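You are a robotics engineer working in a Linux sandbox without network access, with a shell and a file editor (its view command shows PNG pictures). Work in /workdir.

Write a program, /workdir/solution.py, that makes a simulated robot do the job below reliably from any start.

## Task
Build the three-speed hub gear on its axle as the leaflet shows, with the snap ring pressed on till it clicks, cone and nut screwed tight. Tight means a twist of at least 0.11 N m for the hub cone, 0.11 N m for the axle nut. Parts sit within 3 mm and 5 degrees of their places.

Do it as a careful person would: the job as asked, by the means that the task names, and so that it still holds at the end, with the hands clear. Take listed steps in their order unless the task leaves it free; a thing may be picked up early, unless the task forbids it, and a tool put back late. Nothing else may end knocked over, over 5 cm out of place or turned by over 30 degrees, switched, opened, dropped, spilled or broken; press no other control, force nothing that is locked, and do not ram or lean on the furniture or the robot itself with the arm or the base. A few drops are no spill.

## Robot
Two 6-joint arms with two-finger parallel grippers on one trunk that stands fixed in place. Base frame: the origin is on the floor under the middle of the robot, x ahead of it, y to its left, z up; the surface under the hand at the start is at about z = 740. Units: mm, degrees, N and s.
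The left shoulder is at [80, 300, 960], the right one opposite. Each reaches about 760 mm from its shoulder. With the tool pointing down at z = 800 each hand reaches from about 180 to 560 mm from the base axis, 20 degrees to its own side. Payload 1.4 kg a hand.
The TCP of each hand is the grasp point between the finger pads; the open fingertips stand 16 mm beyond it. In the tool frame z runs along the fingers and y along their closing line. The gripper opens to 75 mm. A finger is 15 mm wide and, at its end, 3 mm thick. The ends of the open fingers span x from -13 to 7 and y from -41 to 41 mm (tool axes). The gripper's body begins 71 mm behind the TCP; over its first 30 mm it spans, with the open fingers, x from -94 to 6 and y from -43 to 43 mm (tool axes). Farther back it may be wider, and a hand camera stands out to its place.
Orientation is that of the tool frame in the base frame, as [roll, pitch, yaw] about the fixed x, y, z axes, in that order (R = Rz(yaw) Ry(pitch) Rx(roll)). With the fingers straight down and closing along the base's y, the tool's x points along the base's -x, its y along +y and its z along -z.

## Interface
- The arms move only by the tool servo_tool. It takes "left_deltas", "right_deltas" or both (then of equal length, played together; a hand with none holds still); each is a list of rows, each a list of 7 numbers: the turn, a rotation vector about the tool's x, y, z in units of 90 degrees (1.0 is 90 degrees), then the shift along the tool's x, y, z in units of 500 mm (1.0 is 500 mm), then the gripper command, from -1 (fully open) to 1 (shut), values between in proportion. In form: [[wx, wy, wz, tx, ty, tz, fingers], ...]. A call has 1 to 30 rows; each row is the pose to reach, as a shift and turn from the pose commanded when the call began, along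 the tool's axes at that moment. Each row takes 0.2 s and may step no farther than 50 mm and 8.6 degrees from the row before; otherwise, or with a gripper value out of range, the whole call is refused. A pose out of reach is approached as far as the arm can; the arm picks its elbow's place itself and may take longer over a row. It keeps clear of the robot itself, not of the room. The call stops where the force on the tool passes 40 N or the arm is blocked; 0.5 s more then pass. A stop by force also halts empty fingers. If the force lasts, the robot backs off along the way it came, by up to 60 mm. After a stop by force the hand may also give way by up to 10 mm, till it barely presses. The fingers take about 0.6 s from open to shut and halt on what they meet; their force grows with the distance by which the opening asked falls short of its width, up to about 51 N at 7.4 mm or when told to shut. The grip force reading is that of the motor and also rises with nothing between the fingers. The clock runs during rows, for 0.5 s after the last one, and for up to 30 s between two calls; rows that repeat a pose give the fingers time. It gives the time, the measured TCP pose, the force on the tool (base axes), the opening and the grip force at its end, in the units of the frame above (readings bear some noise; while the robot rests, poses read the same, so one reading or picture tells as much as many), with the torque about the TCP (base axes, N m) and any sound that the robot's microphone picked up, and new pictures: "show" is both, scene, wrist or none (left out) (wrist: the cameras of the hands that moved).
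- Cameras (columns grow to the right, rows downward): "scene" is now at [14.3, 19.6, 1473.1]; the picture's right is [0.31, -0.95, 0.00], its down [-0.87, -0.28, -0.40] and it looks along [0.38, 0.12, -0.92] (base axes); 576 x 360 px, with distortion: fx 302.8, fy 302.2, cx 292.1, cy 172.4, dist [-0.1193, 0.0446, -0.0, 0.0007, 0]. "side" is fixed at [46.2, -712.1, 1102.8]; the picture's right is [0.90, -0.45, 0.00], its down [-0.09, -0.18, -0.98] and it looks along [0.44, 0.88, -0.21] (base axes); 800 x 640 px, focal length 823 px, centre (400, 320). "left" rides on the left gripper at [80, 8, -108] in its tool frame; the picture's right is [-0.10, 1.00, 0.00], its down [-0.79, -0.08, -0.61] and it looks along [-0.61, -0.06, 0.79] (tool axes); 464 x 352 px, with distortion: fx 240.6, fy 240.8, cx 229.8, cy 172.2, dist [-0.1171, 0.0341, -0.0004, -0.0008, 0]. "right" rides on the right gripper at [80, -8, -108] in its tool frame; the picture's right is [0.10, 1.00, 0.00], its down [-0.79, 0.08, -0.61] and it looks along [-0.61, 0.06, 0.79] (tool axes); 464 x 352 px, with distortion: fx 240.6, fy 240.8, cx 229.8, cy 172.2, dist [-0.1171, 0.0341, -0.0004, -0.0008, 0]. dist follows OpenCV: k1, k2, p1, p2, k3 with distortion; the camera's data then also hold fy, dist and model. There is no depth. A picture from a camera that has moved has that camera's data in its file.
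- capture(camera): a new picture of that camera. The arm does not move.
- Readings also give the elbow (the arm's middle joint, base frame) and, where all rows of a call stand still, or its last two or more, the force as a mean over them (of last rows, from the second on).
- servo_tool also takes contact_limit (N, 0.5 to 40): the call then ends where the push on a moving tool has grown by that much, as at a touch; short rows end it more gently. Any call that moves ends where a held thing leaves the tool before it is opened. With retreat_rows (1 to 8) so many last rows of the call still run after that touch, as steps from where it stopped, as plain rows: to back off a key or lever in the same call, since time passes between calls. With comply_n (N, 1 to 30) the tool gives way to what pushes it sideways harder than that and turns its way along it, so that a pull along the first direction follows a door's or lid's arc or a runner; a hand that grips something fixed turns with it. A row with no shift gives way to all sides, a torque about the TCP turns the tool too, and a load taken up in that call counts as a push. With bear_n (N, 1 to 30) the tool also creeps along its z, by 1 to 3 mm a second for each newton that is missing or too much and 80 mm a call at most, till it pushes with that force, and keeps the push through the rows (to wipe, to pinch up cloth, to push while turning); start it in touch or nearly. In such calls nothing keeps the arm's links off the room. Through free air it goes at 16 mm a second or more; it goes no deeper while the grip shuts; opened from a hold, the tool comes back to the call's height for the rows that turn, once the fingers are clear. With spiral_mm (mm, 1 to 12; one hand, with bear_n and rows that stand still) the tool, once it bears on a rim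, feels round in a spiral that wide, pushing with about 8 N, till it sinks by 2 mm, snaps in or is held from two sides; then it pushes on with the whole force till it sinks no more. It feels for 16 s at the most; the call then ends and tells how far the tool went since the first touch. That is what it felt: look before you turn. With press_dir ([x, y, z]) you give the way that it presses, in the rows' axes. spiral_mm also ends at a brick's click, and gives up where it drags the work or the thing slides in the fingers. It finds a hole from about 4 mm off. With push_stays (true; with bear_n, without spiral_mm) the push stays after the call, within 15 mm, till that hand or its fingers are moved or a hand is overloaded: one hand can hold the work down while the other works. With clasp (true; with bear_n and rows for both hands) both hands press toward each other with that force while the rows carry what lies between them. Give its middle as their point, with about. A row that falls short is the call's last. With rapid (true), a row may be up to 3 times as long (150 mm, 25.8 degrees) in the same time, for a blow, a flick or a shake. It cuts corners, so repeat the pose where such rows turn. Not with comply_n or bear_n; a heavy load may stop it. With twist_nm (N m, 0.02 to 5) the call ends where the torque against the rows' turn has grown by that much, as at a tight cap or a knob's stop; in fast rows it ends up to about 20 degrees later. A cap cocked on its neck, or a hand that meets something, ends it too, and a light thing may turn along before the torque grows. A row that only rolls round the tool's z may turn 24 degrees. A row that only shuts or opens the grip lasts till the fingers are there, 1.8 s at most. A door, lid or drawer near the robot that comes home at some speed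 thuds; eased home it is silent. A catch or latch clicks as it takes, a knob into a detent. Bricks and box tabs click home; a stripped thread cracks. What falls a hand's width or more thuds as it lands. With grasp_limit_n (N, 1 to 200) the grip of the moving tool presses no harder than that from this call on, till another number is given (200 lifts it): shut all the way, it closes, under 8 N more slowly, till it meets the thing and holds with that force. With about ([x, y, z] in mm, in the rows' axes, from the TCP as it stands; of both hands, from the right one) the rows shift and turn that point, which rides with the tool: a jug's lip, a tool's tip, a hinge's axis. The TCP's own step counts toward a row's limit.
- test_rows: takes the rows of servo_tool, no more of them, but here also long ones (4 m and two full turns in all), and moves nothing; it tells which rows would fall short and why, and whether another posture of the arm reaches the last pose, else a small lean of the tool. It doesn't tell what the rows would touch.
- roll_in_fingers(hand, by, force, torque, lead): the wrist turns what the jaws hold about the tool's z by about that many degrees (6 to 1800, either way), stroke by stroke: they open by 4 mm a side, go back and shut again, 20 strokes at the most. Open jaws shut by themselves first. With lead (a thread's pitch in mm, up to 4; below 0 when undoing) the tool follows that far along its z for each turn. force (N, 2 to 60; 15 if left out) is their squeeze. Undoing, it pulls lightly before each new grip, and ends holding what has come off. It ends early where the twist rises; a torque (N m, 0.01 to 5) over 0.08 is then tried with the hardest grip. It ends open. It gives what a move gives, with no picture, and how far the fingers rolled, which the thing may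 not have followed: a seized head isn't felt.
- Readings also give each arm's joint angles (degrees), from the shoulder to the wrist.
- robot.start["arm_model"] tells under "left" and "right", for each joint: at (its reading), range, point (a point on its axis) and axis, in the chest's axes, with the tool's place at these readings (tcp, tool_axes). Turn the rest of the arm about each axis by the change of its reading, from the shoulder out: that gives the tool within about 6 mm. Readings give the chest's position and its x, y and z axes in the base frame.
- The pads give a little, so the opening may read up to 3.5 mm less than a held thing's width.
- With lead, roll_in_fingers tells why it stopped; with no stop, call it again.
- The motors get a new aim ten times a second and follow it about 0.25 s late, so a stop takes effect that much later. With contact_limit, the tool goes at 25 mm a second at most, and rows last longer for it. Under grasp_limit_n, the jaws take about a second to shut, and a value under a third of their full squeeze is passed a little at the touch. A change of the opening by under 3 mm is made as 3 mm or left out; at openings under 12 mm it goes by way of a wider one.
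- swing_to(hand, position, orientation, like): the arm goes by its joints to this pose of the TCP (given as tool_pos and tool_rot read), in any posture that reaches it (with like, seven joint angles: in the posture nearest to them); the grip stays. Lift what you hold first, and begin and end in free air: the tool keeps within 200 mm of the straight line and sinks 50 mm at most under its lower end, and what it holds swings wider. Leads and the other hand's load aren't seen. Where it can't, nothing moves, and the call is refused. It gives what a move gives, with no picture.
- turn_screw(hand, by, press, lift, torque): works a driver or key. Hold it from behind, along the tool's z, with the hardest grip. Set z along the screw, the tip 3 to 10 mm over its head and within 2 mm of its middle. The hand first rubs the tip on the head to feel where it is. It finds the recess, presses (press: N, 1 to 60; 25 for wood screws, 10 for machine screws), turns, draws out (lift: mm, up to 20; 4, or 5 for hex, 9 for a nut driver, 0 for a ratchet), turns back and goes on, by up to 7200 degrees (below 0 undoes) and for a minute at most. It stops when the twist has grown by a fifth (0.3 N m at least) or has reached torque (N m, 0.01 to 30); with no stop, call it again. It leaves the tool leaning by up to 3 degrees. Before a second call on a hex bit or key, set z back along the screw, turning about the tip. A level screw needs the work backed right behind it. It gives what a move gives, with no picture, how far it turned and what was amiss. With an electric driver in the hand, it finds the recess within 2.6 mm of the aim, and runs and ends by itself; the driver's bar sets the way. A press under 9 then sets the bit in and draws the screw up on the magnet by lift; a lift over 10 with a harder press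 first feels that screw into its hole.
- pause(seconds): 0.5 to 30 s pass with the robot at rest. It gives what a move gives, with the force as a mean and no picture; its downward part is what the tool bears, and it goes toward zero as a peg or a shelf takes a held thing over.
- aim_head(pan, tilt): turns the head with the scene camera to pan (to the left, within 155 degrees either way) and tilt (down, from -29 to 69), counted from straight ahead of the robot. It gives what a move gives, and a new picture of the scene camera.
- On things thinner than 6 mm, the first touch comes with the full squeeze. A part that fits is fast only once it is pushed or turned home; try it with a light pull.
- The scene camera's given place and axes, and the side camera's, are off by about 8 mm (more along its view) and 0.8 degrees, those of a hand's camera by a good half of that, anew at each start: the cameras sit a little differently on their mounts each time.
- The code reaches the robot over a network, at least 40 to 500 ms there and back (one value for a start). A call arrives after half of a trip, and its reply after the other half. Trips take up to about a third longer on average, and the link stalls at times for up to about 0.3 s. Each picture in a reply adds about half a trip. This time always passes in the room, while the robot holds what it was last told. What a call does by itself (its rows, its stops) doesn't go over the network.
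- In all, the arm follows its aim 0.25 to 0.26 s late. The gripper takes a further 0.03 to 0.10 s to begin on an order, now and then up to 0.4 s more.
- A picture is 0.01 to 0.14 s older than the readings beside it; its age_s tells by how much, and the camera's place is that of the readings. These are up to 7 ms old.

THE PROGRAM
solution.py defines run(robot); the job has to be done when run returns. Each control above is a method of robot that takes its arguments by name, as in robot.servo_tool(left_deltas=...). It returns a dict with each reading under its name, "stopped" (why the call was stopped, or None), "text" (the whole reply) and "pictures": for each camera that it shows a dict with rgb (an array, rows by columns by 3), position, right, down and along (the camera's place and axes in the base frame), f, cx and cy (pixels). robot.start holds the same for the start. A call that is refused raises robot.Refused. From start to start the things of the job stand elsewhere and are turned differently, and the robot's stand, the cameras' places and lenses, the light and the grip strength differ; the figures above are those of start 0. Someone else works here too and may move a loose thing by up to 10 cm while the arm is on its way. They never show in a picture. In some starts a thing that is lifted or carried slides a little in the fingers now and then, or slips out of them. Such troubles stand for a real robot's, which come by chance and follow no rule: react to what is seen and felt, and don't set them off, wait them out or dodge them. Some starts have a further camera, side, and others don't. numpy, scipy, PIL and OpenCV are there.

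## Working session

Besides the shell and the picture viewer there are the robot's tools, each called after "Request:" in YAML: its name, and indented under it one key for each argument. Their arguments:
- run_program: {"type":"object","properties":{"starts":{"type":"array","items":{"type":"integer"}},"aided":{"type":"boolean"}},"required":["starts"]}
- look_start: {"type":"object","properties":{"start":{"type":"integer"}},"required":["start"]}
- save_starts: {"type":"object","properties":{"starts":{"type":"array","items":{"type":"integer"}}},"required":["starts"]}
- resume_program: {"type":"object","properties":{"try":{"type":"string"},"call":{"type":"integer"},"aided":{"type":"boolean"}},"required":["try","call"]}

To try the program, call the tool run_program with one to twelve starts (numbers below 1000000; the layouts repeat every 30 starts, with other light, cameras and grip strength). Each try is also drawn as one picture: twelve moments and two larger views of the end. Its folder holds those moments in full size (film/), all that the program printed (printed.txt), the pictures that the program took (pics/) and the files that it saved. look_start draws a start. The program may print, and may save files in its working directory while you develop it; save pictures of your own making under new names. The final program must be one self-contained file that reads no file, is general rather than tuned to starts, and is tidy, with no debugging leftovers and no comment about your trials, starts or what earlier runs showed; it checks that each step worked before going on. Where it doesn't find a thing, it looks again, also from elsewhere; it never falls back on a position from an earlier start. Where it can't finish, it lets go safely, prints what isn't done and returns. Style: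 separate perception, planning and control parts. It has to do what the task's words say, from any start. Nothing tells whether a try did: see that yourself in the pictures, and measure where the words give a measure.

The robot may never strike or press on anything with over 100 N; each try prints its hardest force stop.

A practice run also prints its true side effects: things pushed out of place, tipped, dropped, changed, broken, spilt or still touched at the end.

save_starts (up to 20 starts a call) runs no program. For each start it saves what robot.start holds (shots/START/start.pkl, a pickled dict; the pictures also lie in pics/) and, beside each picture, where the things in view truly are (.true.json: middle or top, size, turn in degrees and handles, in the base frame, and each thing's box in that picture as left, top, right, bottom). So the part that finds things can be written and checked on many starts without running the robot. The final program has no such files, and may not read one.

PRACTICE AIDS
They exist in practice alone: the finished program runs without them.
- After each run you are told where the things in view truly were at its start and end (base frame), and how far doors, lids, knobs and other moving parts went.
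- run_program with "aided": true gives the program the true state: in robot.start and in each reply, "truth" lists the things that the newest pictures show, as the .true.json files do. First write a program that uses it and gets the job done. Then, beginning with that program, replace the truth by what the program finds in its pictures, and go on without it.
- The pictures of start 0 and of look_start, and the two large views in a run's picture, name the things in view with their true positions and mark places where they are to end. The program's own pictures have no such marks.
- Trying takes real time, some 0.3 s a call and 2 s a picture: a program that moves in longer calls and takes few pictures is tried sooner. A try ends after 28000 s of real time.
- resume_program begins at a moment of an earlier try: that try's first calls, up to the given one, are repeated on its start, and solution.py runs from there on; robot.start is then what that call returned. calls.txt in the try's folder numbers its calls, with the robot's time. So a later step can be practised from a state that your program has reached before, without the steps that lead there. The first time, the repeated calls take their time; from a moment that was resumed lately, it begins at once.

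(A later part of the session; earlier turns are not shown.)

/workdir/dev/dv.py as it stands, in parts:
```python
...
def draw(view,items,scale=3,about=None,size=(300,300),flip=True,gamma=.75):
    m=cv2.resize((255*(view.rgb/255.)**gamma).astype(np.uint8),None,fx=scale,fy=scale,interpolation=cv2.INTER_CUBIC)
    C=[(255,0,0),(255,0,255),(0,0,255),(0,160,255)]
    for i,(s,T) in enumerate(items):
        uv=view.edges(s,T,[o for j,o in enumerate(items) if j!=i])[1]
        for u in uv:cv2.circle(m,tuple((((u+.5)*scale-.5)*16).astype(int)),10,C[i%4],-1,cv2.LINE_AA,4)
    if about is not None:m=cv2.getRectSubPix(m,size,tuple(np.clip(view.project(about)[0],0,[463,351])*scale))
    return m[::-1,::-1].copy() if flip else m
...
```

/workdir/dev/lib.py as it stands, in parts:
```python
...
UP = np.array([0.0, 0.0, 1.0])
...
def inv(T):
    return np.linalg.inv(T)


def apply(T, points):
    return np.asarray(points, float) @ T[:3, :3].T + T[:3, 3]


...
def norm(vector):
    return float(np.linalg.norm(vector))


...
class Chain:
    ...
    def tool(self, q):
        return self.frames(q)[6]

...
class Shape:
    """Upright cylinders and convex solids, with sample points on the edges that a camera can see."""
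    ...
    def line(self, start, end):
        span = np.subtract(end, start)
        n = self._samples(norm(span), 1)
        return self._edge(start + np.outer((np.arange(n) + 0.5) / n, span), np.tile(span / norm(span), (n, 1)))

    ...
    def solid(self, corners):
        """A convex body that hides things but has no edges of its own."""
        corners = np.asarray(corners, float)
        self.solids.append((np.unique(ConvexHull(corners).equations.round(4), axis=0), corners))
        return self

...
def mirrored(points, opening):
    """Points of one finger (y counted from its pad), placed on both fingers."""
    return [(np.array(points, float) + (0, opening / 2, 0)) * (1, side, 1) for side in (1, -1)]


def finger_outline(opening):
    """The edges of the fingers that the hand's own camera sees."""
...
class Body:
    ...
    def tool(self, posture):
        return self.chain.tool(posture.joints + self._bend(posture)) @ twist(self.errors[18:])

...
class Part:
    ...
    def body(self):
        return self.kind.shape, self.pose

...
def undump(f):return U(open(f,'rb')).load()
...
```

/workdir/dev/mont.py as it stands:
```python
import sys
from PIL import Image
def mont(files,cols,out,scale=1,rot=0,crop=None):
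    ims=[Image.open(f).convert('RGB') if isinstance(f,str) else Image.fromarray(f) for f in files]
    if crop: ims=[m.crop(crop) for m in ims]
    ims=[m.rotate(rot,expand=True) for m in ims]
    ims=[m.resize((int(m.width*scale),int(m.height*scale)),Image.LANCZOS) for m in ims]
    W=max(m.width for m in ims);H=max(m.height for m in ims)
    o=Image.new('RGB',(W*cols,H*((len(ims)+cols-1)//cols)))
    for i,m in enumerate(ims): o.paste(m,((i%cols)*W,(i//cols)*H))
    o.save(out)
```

View /workdir/pics/a.png

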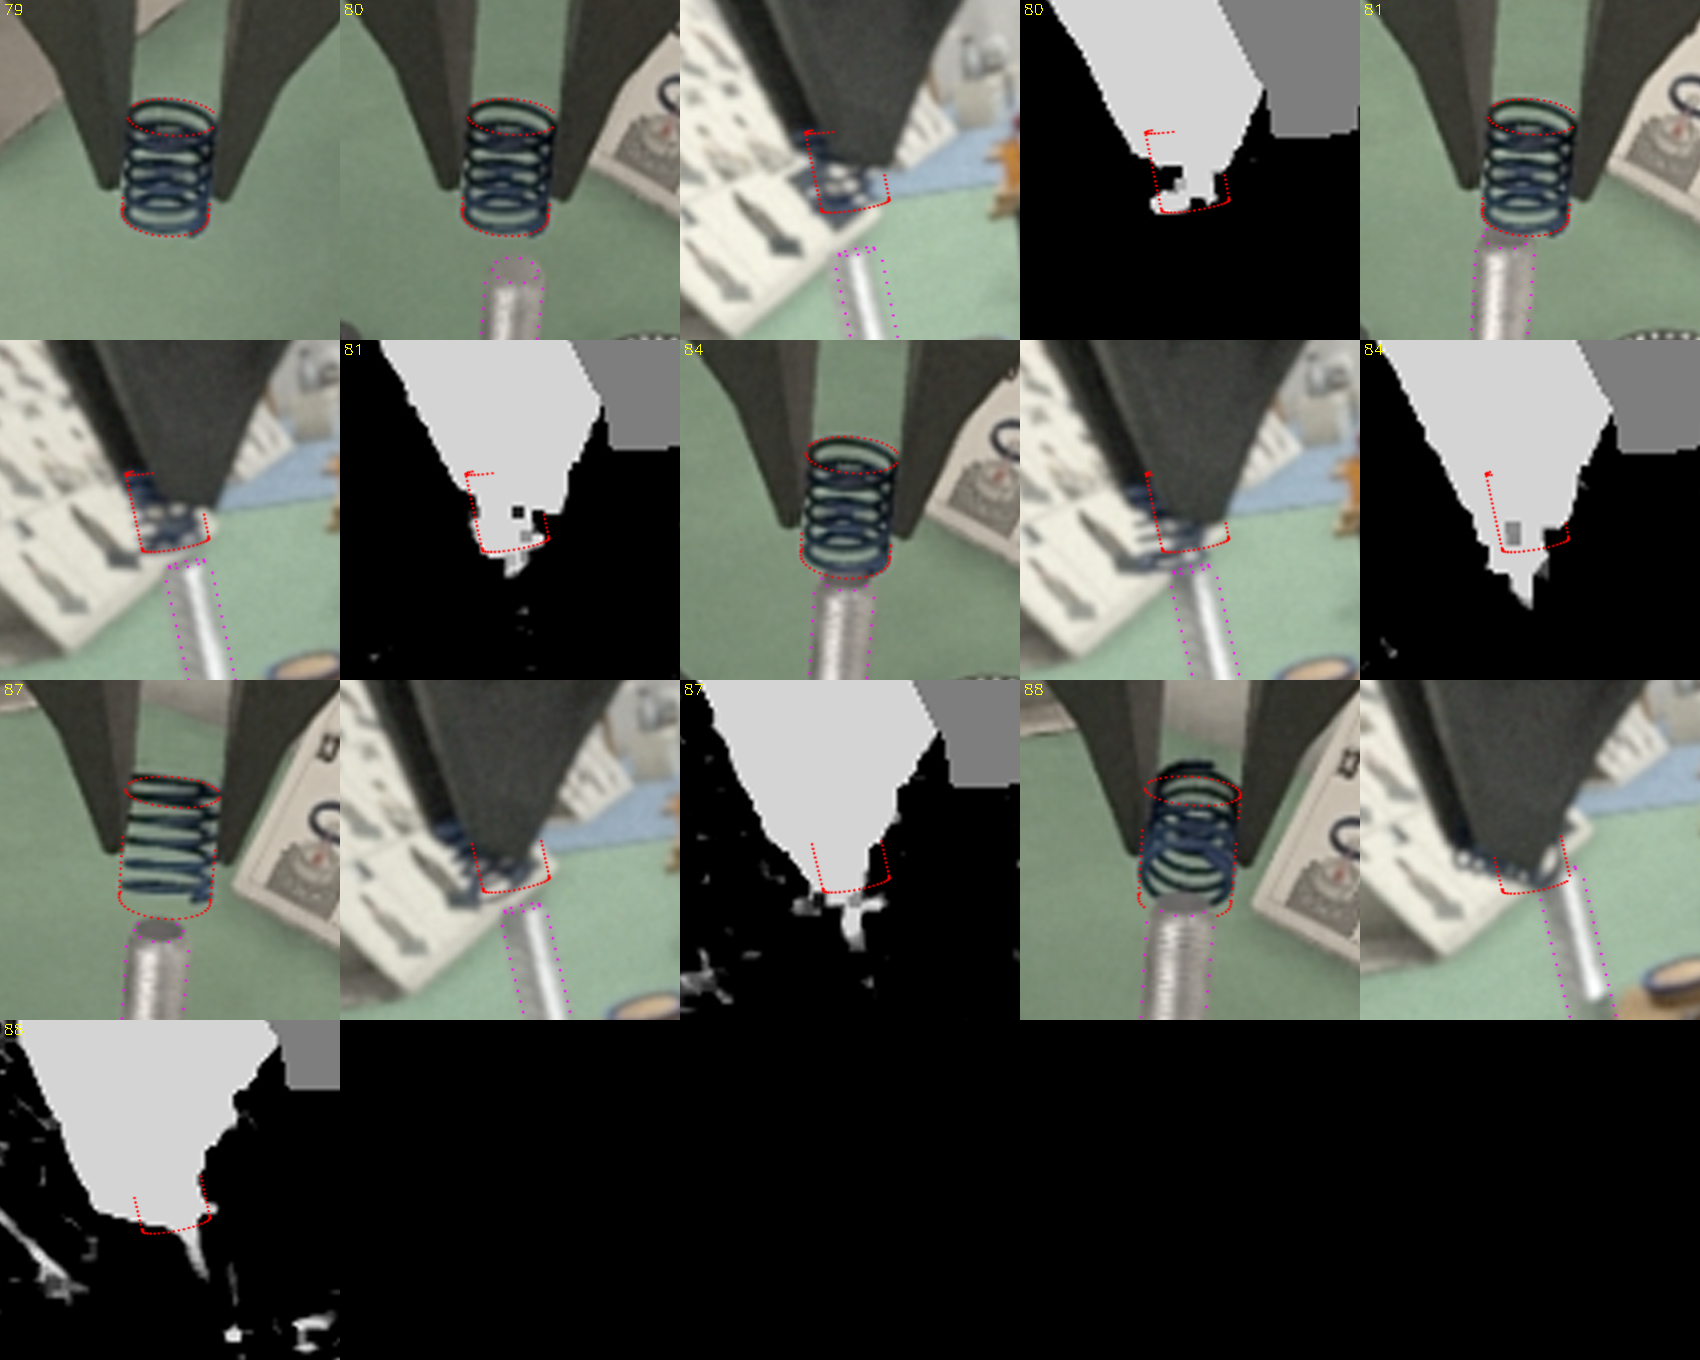

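```bash
cd /workdir/dev; cat dv.py | head -40; cat ../src/30_shapes.py ../src/45_calibration.py
```

```text
from lib import *
import pickle,glob,sys,json
from mont import mont
from scipy.spatial import cKDTree
np.set_printoptions(precision=2,suppress=True,linewidth=200)
def campose(p):
    u,_,v=np.linalg.svd(np.array([p['right'],p['down'],p['along']],float).T);return frame(p['position'],u@v)
def toolpose(r,s): return frame(r[s+'_tool_pos'],Rotation.from_euler('xyz',r[s+'_tool_rot'],degrees=True).as_matrix())
def draw(view,items,scale=3,about=None,size=(300,300),flip=True,gamma=.75):
    m=cv2.resize((255*(view.rgb/255.)**gamma).astype(np.uint8),None,fx=scale,fy=scale,interpolation=cv2.INTER_CUBIC)
    C=[(255,0,0),(255,0,255),(0,0,255),(0,160,255)]
    for i,(s,T) in enumerate(items):
        uv=view.edges(s,T,[o for j,o in enumerate(items) if j!=i])[1]
        for u in uv:cv2.circle(m,tuple((((u+.5)*scale-.5)*16).astype(int)),10,C[i%4],-1,cv2.LINE_AA,4)
    if about is not None:m=cv2.getRectSubPix(m,size,tuple(np.clip(view.project(about)[0],0,[463,351])*scale))
    return m[::-1,::-1].copy() if flip else m
class Frozen:
    def __init__(s):s.c=[];s.i=None
    def __enter__(s):
        s.old=Shape._samples
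        def f(sh,L,m):
            if s.i is None:s.c.append(s.old(sh,L,m));return s.c[-1]
            s.i+=1;return s.c[s.i-1]
        Shape._samples=f;return s
    def __exit__(s,*a):Shape._samples=s.old
def dimfit(build,D,obs,cov,fixed=(),iters=5,reach=2,dsig=1.5,quiet=False):
    """obs: list of [views,pose]"""
    D=dict(D);keys=[k for k in D if k not in fixed];obs=[list(o) for o in obs];ns=lambda d:type('d',(),d)
    for it in range(iters):
        with Frozen() as F:
            sh=build(ns(D));alt=[]
            for k in keys:F.i=0;alt.append(build(ns({**D,k:D[k]+.02})))
        A=np.eye(len(keys))/dsig**2;b=np.zeros(len(keys));rs=[];sc=[]
        for o in obs:
            for v in o[0]:v.slack=.01
            f=fit(sh,o[1],cov,o[0],(),(reach+1,reach));T=o[1]=f.pose;sc.append(f.score);R=[]
            for v in o[0]:
                P,uv,n,w=v.edges(sh,T)
                if len(P)==0:continue
                off,g=v.seek(uv,n,reach);eye=(inv(T)@v.pose)[:3,3];allp=sh.edges(eye)[0]
# ---------------------------------------------------------------------------
# Models of the things, in their own frames (z up, origin under the middle)
# ---------------------------------------------------------------------------

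class Shape:
    """Upright cylinders and convex solids, with sample points on the edges that a camera can see."""

    def __init__(self, spacing=1.5):
        self.spacing = spacing
        self.points = np.zeros((0, 3))
        self.tangents = np.zeros((0, 3))
        self.cylinders = []
        self.solids = []

    def _samples(self, length, least):
        return max(least, round(length / self.spacing))

    def _edge(self, points, tangents):
        self.points = np.r_[self.points, points]
        self.tangents = np.r_[self.tangents, tangents]
        return self

    def line(self, start, end):
        span = np.subtract(end, start)
        n = self._samples(norm(span), 1)
        return self._edge(start + np.outer((np.arange(n) + 0.5) / n, span), np.tile(span / norm(span), (n, 1)))

    def circle(self, radius, z, centre=(0, 0)):
        unit = ngon(1, self._samples(2 * np.pi * radius, 10))
        return self._edge(np.c_[unit * radius + centre, 0 * unit[:, 0] + z], np.c_[-unit[:, 1], unit[:, 0], 0 * unit[:, 0]])

    def outline(self, corners, z):
        for start, end in zip(corners, np.roll(corners, -1, 0)):
            self.line(np.r_[start, z], np.r_[end, z])
        return self

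    def cylinder(self, radius, low, high, centre=(0, 0), rims=(True, True), flanks=True):
        self.cylinders.append((*centre, radius, low, high, self._samples(high - low, 2) if flanks else 0))
        for z, seen in zip((low, high), rims):
            if seen:
                self.circle(radius, z, centre)
        return self

    def solid(self, corners):
        """A convex body that hides things but has no edges of its own."""
        corners = np.asarray(corners, float)
        self.solids.append((np.unique(ConvexHull(corners).equations.round(4), axis=0), corners))
        return self

    def prism(self, corners, low, high):
        self.solid([(*corner, z) for corner in corners for z in (low, high)])
        for corner in corners:
            self.line(np.r_[corner, low], np.r_[corner, high])
        return self.outline(corners, low).outline(corners, high)

    def join(self, other, pose):
        """Adds another shape that stands upright at the pose."""
        for x, y, radius, low, high, n in other.cylinders:
            self.cylinders.append((*apply(pose, (x, y, 0))[:2], radius, low + pose[2, 3], high + pose[2, 3],
                                   n and self._samples(high - low, 2)))
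        for _, corners in other.solids:
            self.solid(apply(pose, corners))
        some = slice(None, None, max(1, round(self.spacing / other.spacing)))
        return self._edge(apply(pose, other.points[some]), other.tangents[some] @ pose[:3, :3].T)

    def edges(self, eye):
        """Points and tangents of all edges, with the cylinders' flanks as seen from eye."""
        points, tangents = [self.points], [self.tangents]
        for x, y, radius, low, high, n in self.cylinders:
            toward = math.atan2(eye[1] - y, eye[0] - x)
            spread = math.acos(min(1, radius / max(1e-6, math.hypot(eye[0] - x, eye[1] - y))))
            for angle in (toward + spread, toward - spread):
                foot = (x + radius * math.cos(angle), y + radius * math.sin(angle), low)
                points.append(foot + np.outer((np.arange(n) + 0.5) / max(n, 1), UP * (high - low)))
                tangents.append(np.tile(UP, (n, 1)))
        return np.concatenate(points), np.concatenate(tangents)

    def hides(self, points, eye, grow):
        """Which of the points the shape, grown by so much, hides from eye."""
        rays, hidden = eye - points, np.zeros(len(points), bool)
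        with np.errstate(all="ignore"):
            a = (rays[:, :2] ** 2).sum(1)
            for x, y, radius, low, high, _ in self.cylinders:
                offsets = points[:, :2] - (x, y)
                b = (offsets * rays[:, :2]).sum(1)
                root = np.sqrt(b * b - a * ((offsets ** 2).sum(1) - (radius + grow) ** 2))
                under, over = (low - grow - points[:, 2]) / rays[:, 2], (high + grow - points[:, 2]) / rays[:, 2]
                enter = np.maximum(np.maximum((-b - root) / a, np.minimum(under, over)), 0)
                hidden |= enter < np.minimum(np.minimum((-b + root) / a, np.maximum(under, over)), 1)
            for planes, _ in self.solids:
                slopes = rays @ planes[:, :3].T
                cuts = (grow - planes[:, 3] - points @ planes[:, :3].T) / slopes
                hidden |= np.where(slopes < 0, cuts, 0).max(1, initial=0) < np.where(slopes >= 0, cuts, 1).min(1, initial=1)
        return hidden

    def hulls(self):
        """The corners of each convex body."""
        rounds = [np.array([(*corner, z) for corner in ngon(radius, 24, 0, (x, y)) for z in (low, high)])
                  for x, y, radius, low, high, _ in self.cylinders]
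        return rounds + [corners for _, corners in self.solids]

    def cloud(self):
        """Points all over the surface."""
        points = []
        for corners in self.hulls:
            step = np.clip(np.ptp(corners, axis=0).max() / 20, 2.5, 14)
            for a, b, c in corners[ConvexHull(corners).simplices]:
                n = math.ceil(max(norm(b - a), norm(c - a), norm(c - b)) / step)
                i, j = np.triu_indices(n + 1)
                points.append(a + np.outer(i / n, b - a) + np.outer(1 - j / n, c - a))
        points = np.concatenate(points)
        step = np.clip(np.ptp(points, axis=0).max() / 50, 2, 12)
        return points[np.unique((points / step).round(), axis=0, return_index=True)[1]]


# ---------------------------------------------------------------------------
# Perception: where the hands and their cameras truly are
# ---------------------------------------------------------------------------

BACKLASH = np.array([0.11, 0.05, 0.04, 0.06, 0.08, 0.07])
Posture = collections.namedtuple("Posture", "joints play")
Posture.__doc__ = "Joint readings, and where (-1 to 1) each motor stands within its backlash."
Stance = collections.namedtuple("Stance", "body posture opening")
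Sighting = collections.namedtuple("Sighting", "body posture landmark seen weight")


class HandView(View):
    """A picture by a hand's camera, with the stances of that hand and of the other."""

    def __init__(self, picture, own, other):
        super().__init__(picture, np.eye(4))
        self.own, self.other = own, other
        self.update()

    def update(self, errors=None):
        """Places the camera and the hands by the newest calibration, and by the errors found beyond it."""
        hands = self.own, self.other
        tools = [(errors[hand.body].motion if errors else np.eye(4)) @ hand.body.tool(hand.posture) for hand in hands]
        self.pose = tools[0] @ self.own.body.mount
        self.blockers = [(hand_shape(round(hand.opening), hand is self.other), tool) for hand, tool in zip(hands, tools)]
        return self


class Body:
    """One arm as it truly is: joint offsets, sag, backlash, and the camera's seat on the hand."""

    EXPECTED = np.array([[0] * 6, [0, 0.1, 0.1, 0.4, 0.4, 0.4], -BACKLASH, [0] * 6], float).ravel()
    DEVIATION = np.array([[1.5, 1.5, 2, 3, 3, 3], [0.01, 0.1, 0.1, 0.4, 0.4, 0.4], [0.04] * 6,
                          [2, 2, 2, 0.5, 0.5, 0.5]]).ravel()

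    def __init__(self, chain, mount):
        self.chain = chain
        self.mount = mount
        self.errors = self.EXPECTED.copy()

    def _terms(self, posture):
        return np.array([np.ones(6), self.chain.gravity(posture.joints), posture.play])

    def _bend(self, posture):
        return (self._terms(posture) * self.errors[:18].reshape(3, 6)).sum(0)

    def tool_at(self, joints):
        return self.tool(Posture(joints, np.zeros(6)))

    def tool(self, posture):
        return self.chain.tool(posture.joints + self._bend(posture)) @ twist(self.errors[18:])

    def camera(self, posture):
        return self.tool(posture) @ self.mount

    def joints(self, tool):
        """The joint readings at which the tool truly has this pose, with each joint amid its backlash."""
        true = self.chain.joints(tool @ inv(twist(self.errors[18:])))
        return true - self._bend(Posture(true - self.errors[:6], np.zeros(6)))

    def sensitivity(self, posture, pose):
        """How a pose that rides with the hand moves, in its own frame, with each error."""
        frames = self.chain.frames(posture.joints + self._bend(posture))
        axes = np.r_[self.chain.axes(frames), frames[6, :3, :3].T]
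        pivots = frames[[0, 1, 2, 3, 4, 5, 6, 6, 6], :3, 3]
        R = pose[:3, :3]
        turns = np.c_[np.radians(np.cross(axes, pose[:3, 3] - pivots)) @ R, axes @ R].T
        shifts = np.c_[axes[6:] @ R, np.zeros((3, 3))].T
        return np.hstack([turns[:, :6] * term for term in self._terms(posture)] + [shifts, turns[:, 6:]])

    def find_mount(self, pictures, opening):
        """Fits the camera's seat on the hand to the fingers in its pictures."""
        fingers = finger_outline(opening)
        views = [View(picture, self.mount) for picture in pictures]
        for view in views:
            view.slack = 0.05
        fits = []
        for depth in range(-18, 19, 6):
            guess = frame(self.mount[:3, 2] * depth)
            shift = np.median([match(view, fingers, guess, 33, step=2)[0] for view in views], axis=0)
            guess = shifted(guess, self.mount[:3, :2] @ shift * (norm(self.mount[:3, 3]) + depth) / views[0].focal[0])
            fits.append(fit(fingers, guess, spread(5, 0.5, about=self.mount[:3, 3]), views, reaches=(8, 6, 4, 3, 2, 2)))
        found = max(fits, key=lambda found: found.score)
        self.mount = inv(found.pose) @ self.mount
        return found.score


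class Calibration:
    """Adjusts the arms' errors and the places of landmarks on the table to all sightings."""

    UNMODELLED = np.diag([0.4] * 3 + [0.1] * 3) ** 2

    def __init__(self, bodies):
        self.bodies = bodies
        self.places = {}
        self.sightings = []

    def add(self, view, landmark, found):
        """Takes in a fit of a landmark to one view."""
        self.places.setdefault(landmark, upright((*found.pose[:2, 3], TABLE), yaw_of(found.pose)))
        noise = np.linalg.inv(found.information / 3 + 1e-4 * np.eye(6)) + self.UNMODELLED
        weight = np.linalg.cholesky(np.linalg.inv(noise)).T
        self.sightings.append(Sighting(*view.own[:2], landmark, inv(view.pose) @ found.pose, weight))

    def solve(self, rounds=3, settled=True):
        size, names = len(Body.EXPECTED), list(self.places)
        first = size * len(self.bodies)
        prior = np.r_[np.tile(Body.DEVIATION, len(self.bodies)), np.full(3 * len(names), 100.0)] ** -2
        for _ in range(rounds):
            state = np.concatenate([body.errors - Body.EXPECTED for body in self.bodies] + [np.zeros(3 * len(names))])
            normal, pull = np.diag(prior), -prior * state
            for body, posture, landmark, seen, weight in self.sightings:
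                pose, J = body.camera(posture) @ seen, np.zeros((6, len(prior)))
                J[:, size * self.bodies.index(body) + np.arange(size)] = body.sensitivity(posture, pose)
                J[[0, 1, 5], first + 3 * names.index(landmark) + np.arange(3)] = -1
                misfit, J = weight @ untwist(inv(self.places[landmark]) @ pose), weight @ J
                trust = 1 / (1 + (norm(misfit) / 5) ** 2) if settled else min(1, 3 / max(norm(misfit), 1e-6))
                normal += trust * J.T @ J
                pull -= trust * J.T @ misfit
            step = np.linalg.solve(normal, pull)
            for body, change in zip(self.bodies, step[:first].reshape(-1, size)):
                body.errors += change
            for name, (x, y, yaw) in zip(names, step[first:].reshape(-1, 3)):
                self.places[name] = self.places[name] @ upright((x, y, 0), yaw)
```

```bash
cd /workdir/dev; cat > t4.py <<'E'
from dv import *
ims=[]
for n in (80,81,82,83,84,87):
    tag,kind,pose,views,bodies=undump(f'../runs/029_start0/n{n:03d}.pkl');c=apply(pose,UP*kind.height/2)
    v=views[1];sh,tool=v.blockers[1];bl=v.blockers;v.blockers=[]
    print(n,norm(v.pose[:3,3]-c).round(),(inv(tool)@pose)[:3,3],v.other.opening,(inv(v.other.body.tool(v.other.posture))@tool)[:3,3])
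    ims.append(draw(v,[(finger_outline(v.other.opening),tool),(kind.shape,pose)],6,c+UP*10,(560,560)))
mont(ims,3,'../pics/a.png')
E
rm -f ../pics/a.png; python3 t4.py
```

```text
Traceback (most recent call last):
  File "/workdir/dev/t4.py", line 6, in <module>
    print(n,norm(v.pose[:3,3]-c).round(),(inv(tool)@pose)[:3,3],v.other.opening,(inv(v.other.body.tool(v.other.posture))@tool)[:3,3])
            ^^^^^^^^^^^^^^^^^^^^^^^^^^
AttributeError: 'float' object has no attribute 'round'
```

View /workdir/pics/a.png

```text
The path /workdir/pics/a.png does not exist. Please provide a valid path.
```

```bash
cd /workdir/dev; sed -i 's/norm(v.pose\[:3,3\]-c).round()/round(norm(v.pose[:3,3]-c))/' t4.py; python3 t4.py
```

```text
80 233 [ 3.5   0.01 25.19] 13.3 [-1.43  3.47  0.9 ]
81 240 [ 3.64  0.03 25.13] 13.3 [-1.72  2.05  1.36]
82 239 [ 4.78 -0.01 23.71] 13.3 [-1.4   1.47  1.45]
83 240 [ 5.76 -0.04 22.4 ] 13.3 [-1.13  1.33  1.64]
84 238 [ 6.61 -0.11 21.22] 13.3 [-1.32  1.14  1.14]
87 240 [10.64  0.   19.5 ] 13.3 [-1.16  2.39  2.45]
```

View /workdir/pics/a.png

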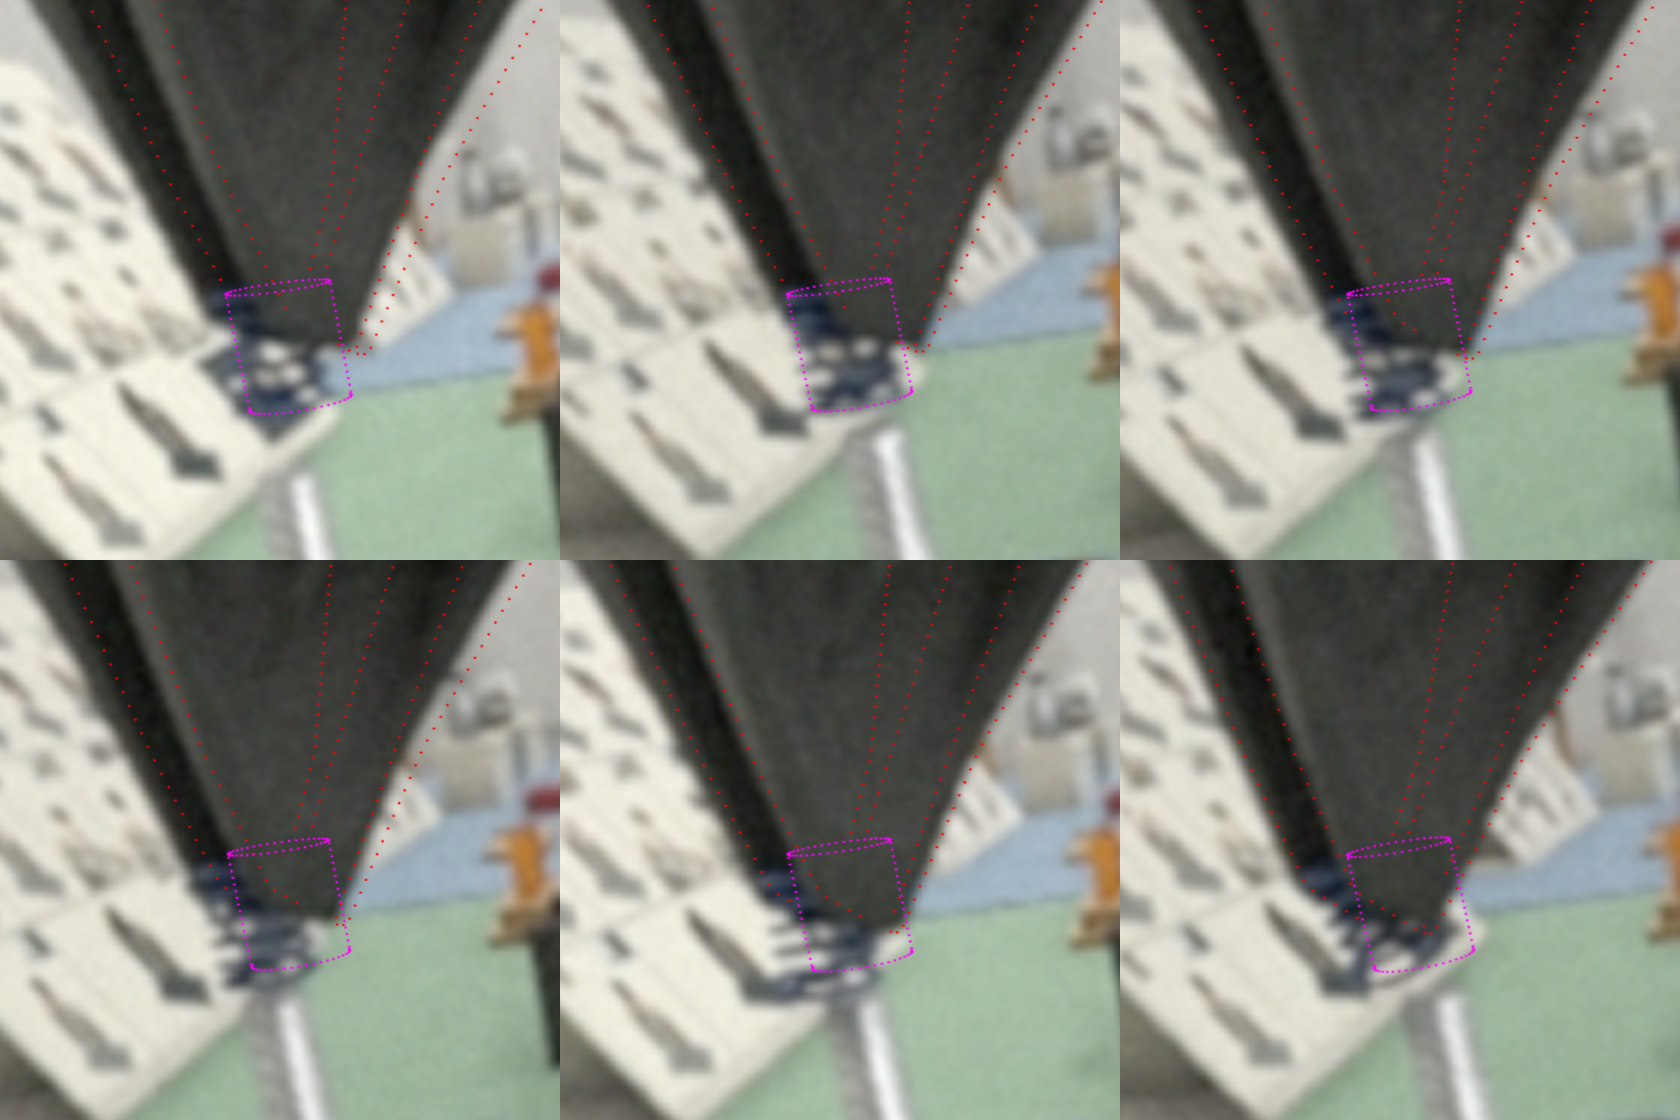

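```bash
cd /workdir; for r in 025 027 028; do echo == $r; grep -E "held|hold|closed|gripped|ENTER|SEAT" runs/${r}_start0/log.txt | sed -E 's/\[ *-?[0-9.]+ +-?[0-9.]+ +-?[0-9.]+ *\] tilt.*yaw [-0-9.]+//' | cut -c1-110; done | head -120
```

```text
== 025
   c97 gripped 46.7 47.2
[3 c100] held planet cage 0.63  [-0.33  0.36 -0.04  0.14 -0.08 -0.24]
   c113 ENTER planet cage 146.7 [-0.8  0.6 -5.7] [-0.1, 0.3, -0.6]
   c119 ENTER planet cage 69.6 [-1.2 -0.1 -4.4] [0.4, -0.2, 0.0]
   c121 SEAT planet cage [ 0.2 -0.9 -0.7] [-1.3, -0.1, 4.2]
   c145 gripped 3.9 5
[10 c148] held pinion pin 0.77  [-0.01  0.09 -0.69  0.32  0.16  0.  ]
   c168 ENTER pinion pin 59.4 [ 0.  -0.2 -4.9] [-0.1, -0.1, 1.6]
   c170 SEAT pinion pin [ 0.4  0.1 -0.5] [1.3, -0.6, -1.4]
   c182 gripped 46.7 47.2
   c187 gripped 46.7 47.2
   c205 gripped 3.9 5
[18 c208] held pinion pin 0.67  [-0.65  0.63  0.53  0.42  0.49  0.  ]
   c220 ENTER pinion pin 59.4 [-0.9 -0.1 -4. ] [0.9, 0.5, 2.9]
   c222 SEAT pinion pin [-0.2 -0.3 -0.8] [-4.3, 2.3, 5.6]
   c235 gripped 46.7 47.2
   c242 gripped 46.7 47.2
   c261 gripped 3.9 5
[24 c264] held pinion pin 0.82  [-0.04 -0.22  1.6   0.29  0.34  0.  ]
   c281 ENTER pinion pin 59.4 [ 0.1  0.  -4.8] [-0.1, -1.2, 1.2]
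   c283 SEAT pinion pin [-0.2 -0.2 -1.7] [-2.2, 1.7, 4.0]
   c306 gripped 14.5 14.8
[31 c309] held planet pinion 0.73  [ 0.42 -0.03 -0.15  0.03 -1.8   0.  ]
   c321 ENTER planet pinion 77.6 [-1.9 -0.4 -5.5] [0.0, 0.0, 1.5]
   c323 SEAT planet pinion [ 0.1 -1.6 -0.8] [-2.6, 2.2, 4.1]
   c347 gripped 14.0 14.8
[37 c350] held planet pinion 0.86  [-0.15 -0.3  -1.18  1.25 -0.65 -0.01]
   c375 ENTER planet pinion 77.6 [-4.4 -4.2 -2.5] [-1.4, -6.2, 6.4]
   c377 SEAT planet pinion [-5.9  0.   6.8] [0.1, -2.9, 13.5]
   c400 gripped 42.6 44
[45 c403] held cage plate 0.81  [-0.08 -1.84  0.93 -0.1   0.35  0.33]
   c416 ENTER cage plate 146.7 [ 1.5  0.6 -1.7] [-1.1, -0.8, 6.6]
== 027
   c345 gripped 13.8 14.8
[37 c348] held planet pinion 0.87  [ 0.77  1.13 -0.06  0.31  0.07  0.  ]
   c354 hold [ 2.5  0.  22.7] [ 5.7  0.  18.9]
   c366 ENTER planet pinion 77.6 [-1.6  2.9 -1.7] [2.4, 0.8, 5.6]
   c377 ENTER planet pinion 77.6 [ 0.2 -0.3 -2.6] [0.2, -0.4, 2.0]
   c379 SEAT planet pinion [ 0.3 -0.5  0.5] [-0.7, -0.6, 1.7]
   c392 gripped 46.7 47.2
   c412 gripped 14.3 14.8
[46 c415] held planet pinion 0.21  [-0.2  -0.15 -0.12 -0.64  0.05  0.04]
== 028
   c392 gripped 46.5 47.2
   c412 closed in [ 1.4  0.4 -0.4]
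   c413 gripped 13.3 14.8
[46 c416] held planet pinion 0.68  [-0.  -0.6  0.2 -1.  -1.  -0. ]
   c422 hold [ 3.  -0.1 19.3] [ 5.1  0.  18.1]
   c430 ENTER planet pinion 77.6 [ 0.7 -1.3 -2.6] [-0.5, -0.2, 1.7]
   c432 SEAT planet pinion [ 0.4 -1.6  0.7] [-0.6, 0.3, 2.6]
   c456 closed in [-2.   1.2 -1.6]
   c460 closed in [ 0.6 -0.6  1.7]
   c461 gripped 42.6 44
[52 c464] held cage plate 0.83  [ 0.5 -0.4  0.2  0.7  0.5 -0.1]
   c469 hold [ 6.4  0.2 16.5] [ 4.3  0.  16.9]
   c490 ENTER cage plate 146.7 [-0.1 -1.  -1.6] [-1.6, 2.0, 4.9]
   c496 ENTER cage plate 146.7 [ 1.1  1.1 -3.5] [-1.2, 0.1, 1.7]
   c501 ENTER cage plate 77.6 [-0.7 -0.1 -4.2] [0.3, 1.4, 1.7]
   c502 SEAT cage plate [-0.2 -0.6 -0. ] [-3.8, 0.7, 5.9]
   c525 closed in [ 1.  -0.8  0.6]
   c526 gripped 13.8 16
[63 c529] held sliding clutch 0.5  [-2.   2.8  0.5  5.6  4.9  2.4]
   c534 hold [11.9 -0.4 19.8] [ 8.2  0.  22.7]
   c545 ENTER sliding clutch 146.7 [-0.8  0.6 -6. ] [0.7, -0.2, 2.0]
   c554 SEAT sliding clutch [-0.2 -0.5  0.3] [-1.8, 0.2, 8.9]
   c576 closed in [-0.1  0.8 -1. ]
   c577 gripped 54.7 56
[70 c580] held gear ring 0.62  [ 0.8 -0.3  0.7  0.7  1.4  1.2]
   c585 hold [15.5  0.3 36.3] [16.8  0.  37.3]
   c596 ENTER gear ring 77.6 [ 0.2 -1.1 -4.3] [-0.8, 0.8, -0.7]
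   c607 ENTER gear ring 69.4 [-1.3 -0.6 -3.2] [1.0, -0.2, -0.4]
   c610 SEAT gear ring [ 0.2 -0.7  0.9] [-0.4, 1.2, 1.2]
   c632 closed in [-0.8 -0.9  0.8]
   c633 gripped 13.3 14
[79 c636] held clutch spring 0.7  [-3.5 -0.7  0.3 -3.7 17.9 -0.1]
   c642 hold [14.3 -0.5 14.2] [ 8.8  0.  21.1]
   c648 ENTER clutch spring 146.7 [ 1.6  1.  -3.7] [-0.1, 0.9, 1.6]
   c650 SEAT clutch spring [ 4.5  3.8 39.9] [1.1, 0.8, 3.5]
   c671 ENTER clutch spring 133.3 [ 2.9  3.2 -0.8] [1.1, 1.4, 2.9]
   c692 ENTER clutch spring 133.3 [4.  2.3 0.8] [0.2, 0.9, 5.7]
   c713 ENTER clutch spring 133.3 [5.7 3.8 3.5] [0.3, 0.1, 6.7]
   c734 ENTER clutch spring 133.3 [4.  3.4 1.9] [0.7, 0.7, 6.4]
   c740 ENTER clutch spring 133.3 [4.  3.1 0.7] [0.6, 1.5, 5.5]
```

```bash
cd /workdir/dev; cat > t4.py <<'E'
from dv import *
ims=[]
for run,n,k in (('029',77,0),('029',77,1),('029',78,2),('029',79,0),('028',79,0),('029',87,0)):
    tag,kind,pose,views,bodies=undump(f'../runs/{run}_start0/n{n:03d}.pkl');c=apply(pose,UP*kind.height/2)
    v=views[k]
    ims.append(draw(v,[(kind.shape,pose)] if n<79 else [],10,c,(480,520)))
mont(ims,3,'../pics/a.png')
E
rm -f ../pics/a.png; python3 t4.py
```

```text
(no output)
```

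View /workdir/pics/a.png

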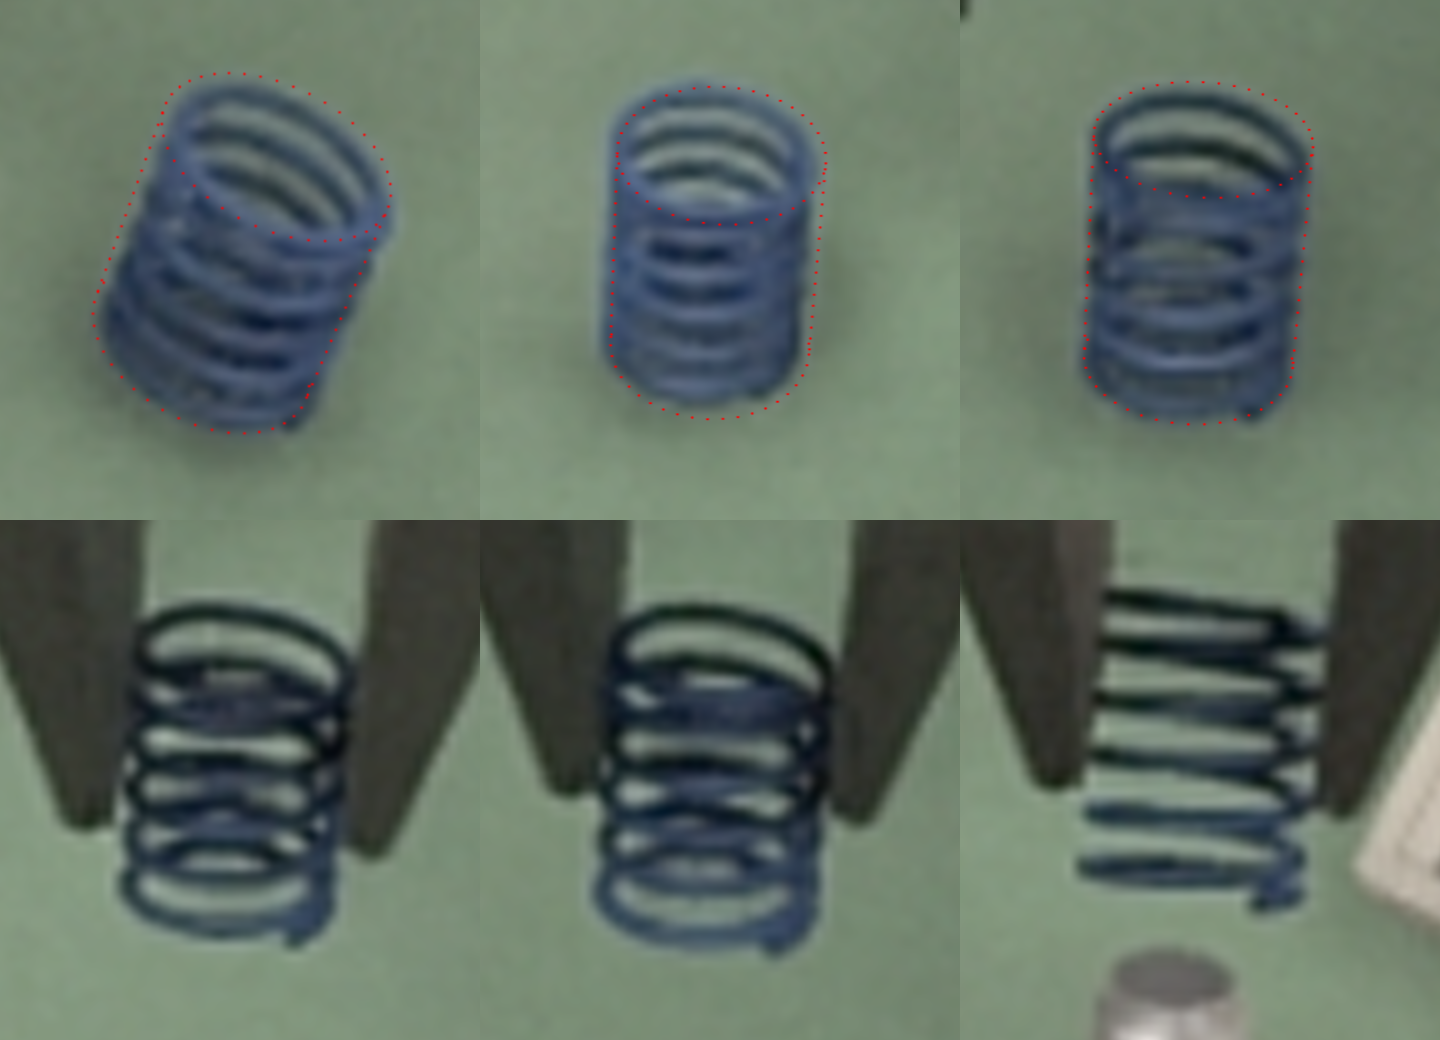

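```bash
cd /workdir/dev; sed -n 40,70p dv.py; cat ../src/42_colour.py | head -50; cat > t4.py <<'E'
from dv import *
def fingers(opening):
    S=[[(4.87, 0, 16.45), (4.87, 3.34, 16.45), (-5.98, 3.3, 14.33),(-5.98, 0, 14.33)],
       [(5.57, 1.4, -11.25), (5.57, 7.77, -11.25), (-30.8, 6, -11.25),(-30.8, 1.2, -11.25)],
       [(5.58, 3.3, -48), (5.51, 23.16, -48), (-63, 20, -48),(-63, 3.2, -48)]]
    sh=Shape(1.5)
    for side in (0,1):
        P=[mirrored(s,opening)[side] for s in S]
        for a,b in zip(P,P[1:]):
            sh.solid(np.r_[a,b])
            for p,q in zip(a,b):sh.line(p,q)
        for p,q in zip(P[0],np.roll(P[0],1,0)):sh.line(p,q)
    return sh
if __name__=='__main__':
  ims=[]
  for run,n in (('025',5),('025',12),('025',33),('028',54),('028',65),('028',72),('028',76),('029',81)):
    tag,kind,pose,views,bodies=undump(f'../runs/{run}_start0/n{n:03d}.pkl')
    if tag!='gauge':print(n,tag);continue
    v=views[1];sh,tool=v.blockers[1];v.blockers=[]
    ims.append(draw(v,[(fingers(v.other.opening),tool)],4,apply(tool,(-15,0,-15)),(440,440),gamma=.5))
  mont(ims,4,'../pics/a.png')
E
rm -f ../pics/a.png; python3 t4.py
```

```text
                off,g=v.seek(uv,n,reach);eye=(inv(T)@v.pose)[:3,3];allp=sh.edges(eye)[0]
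                idx=cKDTree(allp).query(P)[1]
                K=np.array([((v.project(apply(T,a.edges(eye)[0][idx]))-uv)*n).sum(1)/.02 for a in alt]).T
                R.append(np.c_[-off,w*g/(1+(off/(reach/2.5))**2)**2,v.gradients(T,P,n),K])
            if not R:continue
            R=np.concatenate(R);r,w,J,K=R[:,0],R[:,1],R[:,2:8],R[:,8:]
            Hi=np.linalg.inv(J.T@(J*w[:,None])+np.linalg.inv(cov));B=K.T@(J*w[:,None])
            A+=K.T@(K*w[:,None])-B@Hi@B.T;b+=K.T@(w*r)-B@Hi@(J.T@(w*r));rs.append(np.sqrt((w*r*r).sum()/(w.sum()+1e-9)))
        for k,x in zip(keys,-np.linalg.solve(A,b)):D[k]+=x
    if not quiet:print('rms',np.mean(rs).round(2),'score',np.mean(sc).round(2),'dict('+','.join(f'{k}={v:.2f}' for k,v in D.items())+')')
    return D,obs,build(ns(D))
def offline(f):
    st,L=pickle.load(open(f,'rb'));B={}
    for s in('left','right'):
        B[s]=Body(Chain(st['arm_model'][s],np.array(st['chest position'])),inv(toolpose(st,s))@campose(st['pictures'][s]));m=B[s].mount
        sc=B[s].find_mount([l[4] for l in L if l[1]==s and l[0]=='sweep'][:12:2],75);B[s].mscore=sc
    def mk():
        V=[]
        for tag,s,po,r,pic in L:
            o='left' if s=='right' else 'right'
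            v=HandView(pic,Stance(B[s],Posture(*po),r[s+'_opening']),Stance(B[o],Posture(B[o].chain.joints(toolpose(r,o)),np.zeros(6)),r[o+'_opening']));v.tag=tag;V.append(v)
        return V
    return st,B,mk
def truth(n):
    T={}
    for f in glob.glob(f'/workdir/shots/{n}/pics/*.true.json'):
        for t in json.load(open(f))['things']:T[t['name'],tuple(t['centre'])]=t
    return list(T.values())
def tints(rgb):
    """Log ratios of red and of blue to green, and the log of green."""
    logs = np.log(cv2.GaussianBlur(rgb.astype(np.float32), (0, 0), 0.8) + 8)
    return np.dstack([logs[..., 0] - logs[..., 1], logs[..., 2] - logs[..., 1], logs[..., 1]])


def contrast_to_bench(rgb):
    """The tints of a picture less those of the green bench round about."""
    tint = tints(rgb)
    green = (tint[..., :2].max(2) < -0.02) & (tint[..., :2].sum(2) < -0.17) & (tint[..., 2] > 4.3)
    if green.sum() < 500:
        return tint - np.float32([-0.2, -0.17, 4.95])
    usual = np.median(tint[green], axis=0)
    plain = (np.abs(tint - usual) < (0.09, 0.09, 0.6)).all(2).astype(np.float32)[..., None]
    small = cv2.resize(np.dstack([tint * plain, plain]), None, fx=0.125, fy=0.125, interpolation=cv2.INTER_AREA)
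    small = cv2.GaussianBlur(small, (0, 0), 2.5) + np.r_[usual, 1].astype(np.float32) * 0.002
    return tint - cv2.resize(small[..., :3] / small[..., 3:], rgb.shape[1::-1])


def stands_out(contrast):
    """How surely (0 to 1) each pixel shows something other than the bench."""
    hue = np.hypot(contrast[..., 0], contrast[..., 1])
    return np.clip(np.maximum(hue / 0.26, np.abs(contrast[..., 2] + 0.1) / 0.8), 0, 1)


def silhouette(view, things, grow=0):
    """Mask of the pixels that the shapes cover."""
    mask = np.zeros(view.rgb.shape[:2], np.uint8)
    for shape, pose in things:
        for corners in shape.hulls:
            seen = apply(inv(view.pose) @ pose, corners)
            seen = seen[(seen[:, 2] > 5) & (np.abs(seen[:, :2]).max(1) < 2.5 * seen[:, 2])]
            if len(seen) > 2:
                cv2.fillConvexPoly(mask, cv2.convexHull((view.pixels(seen) * 16).round().astype(np.int32)), 1, shift=4)
    return cv2.dilate(mask, np.ones((2 * grow + 1,) * 2, np.uint8)) > 0


def blobs(mask, least):
    """The pixels of each patch of a mask."""
    count, labels, stats, _ = cv2.connectedComponentsWithStats(mask.astype(np.uint8))
    for label in range(1, count):
        left, top, width, height, area = stats[label]
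        if area >= least:
            yield np.argwhere(labels[top:top + height, left:left + width] == label)[:, ::-1] + (left, top)
```

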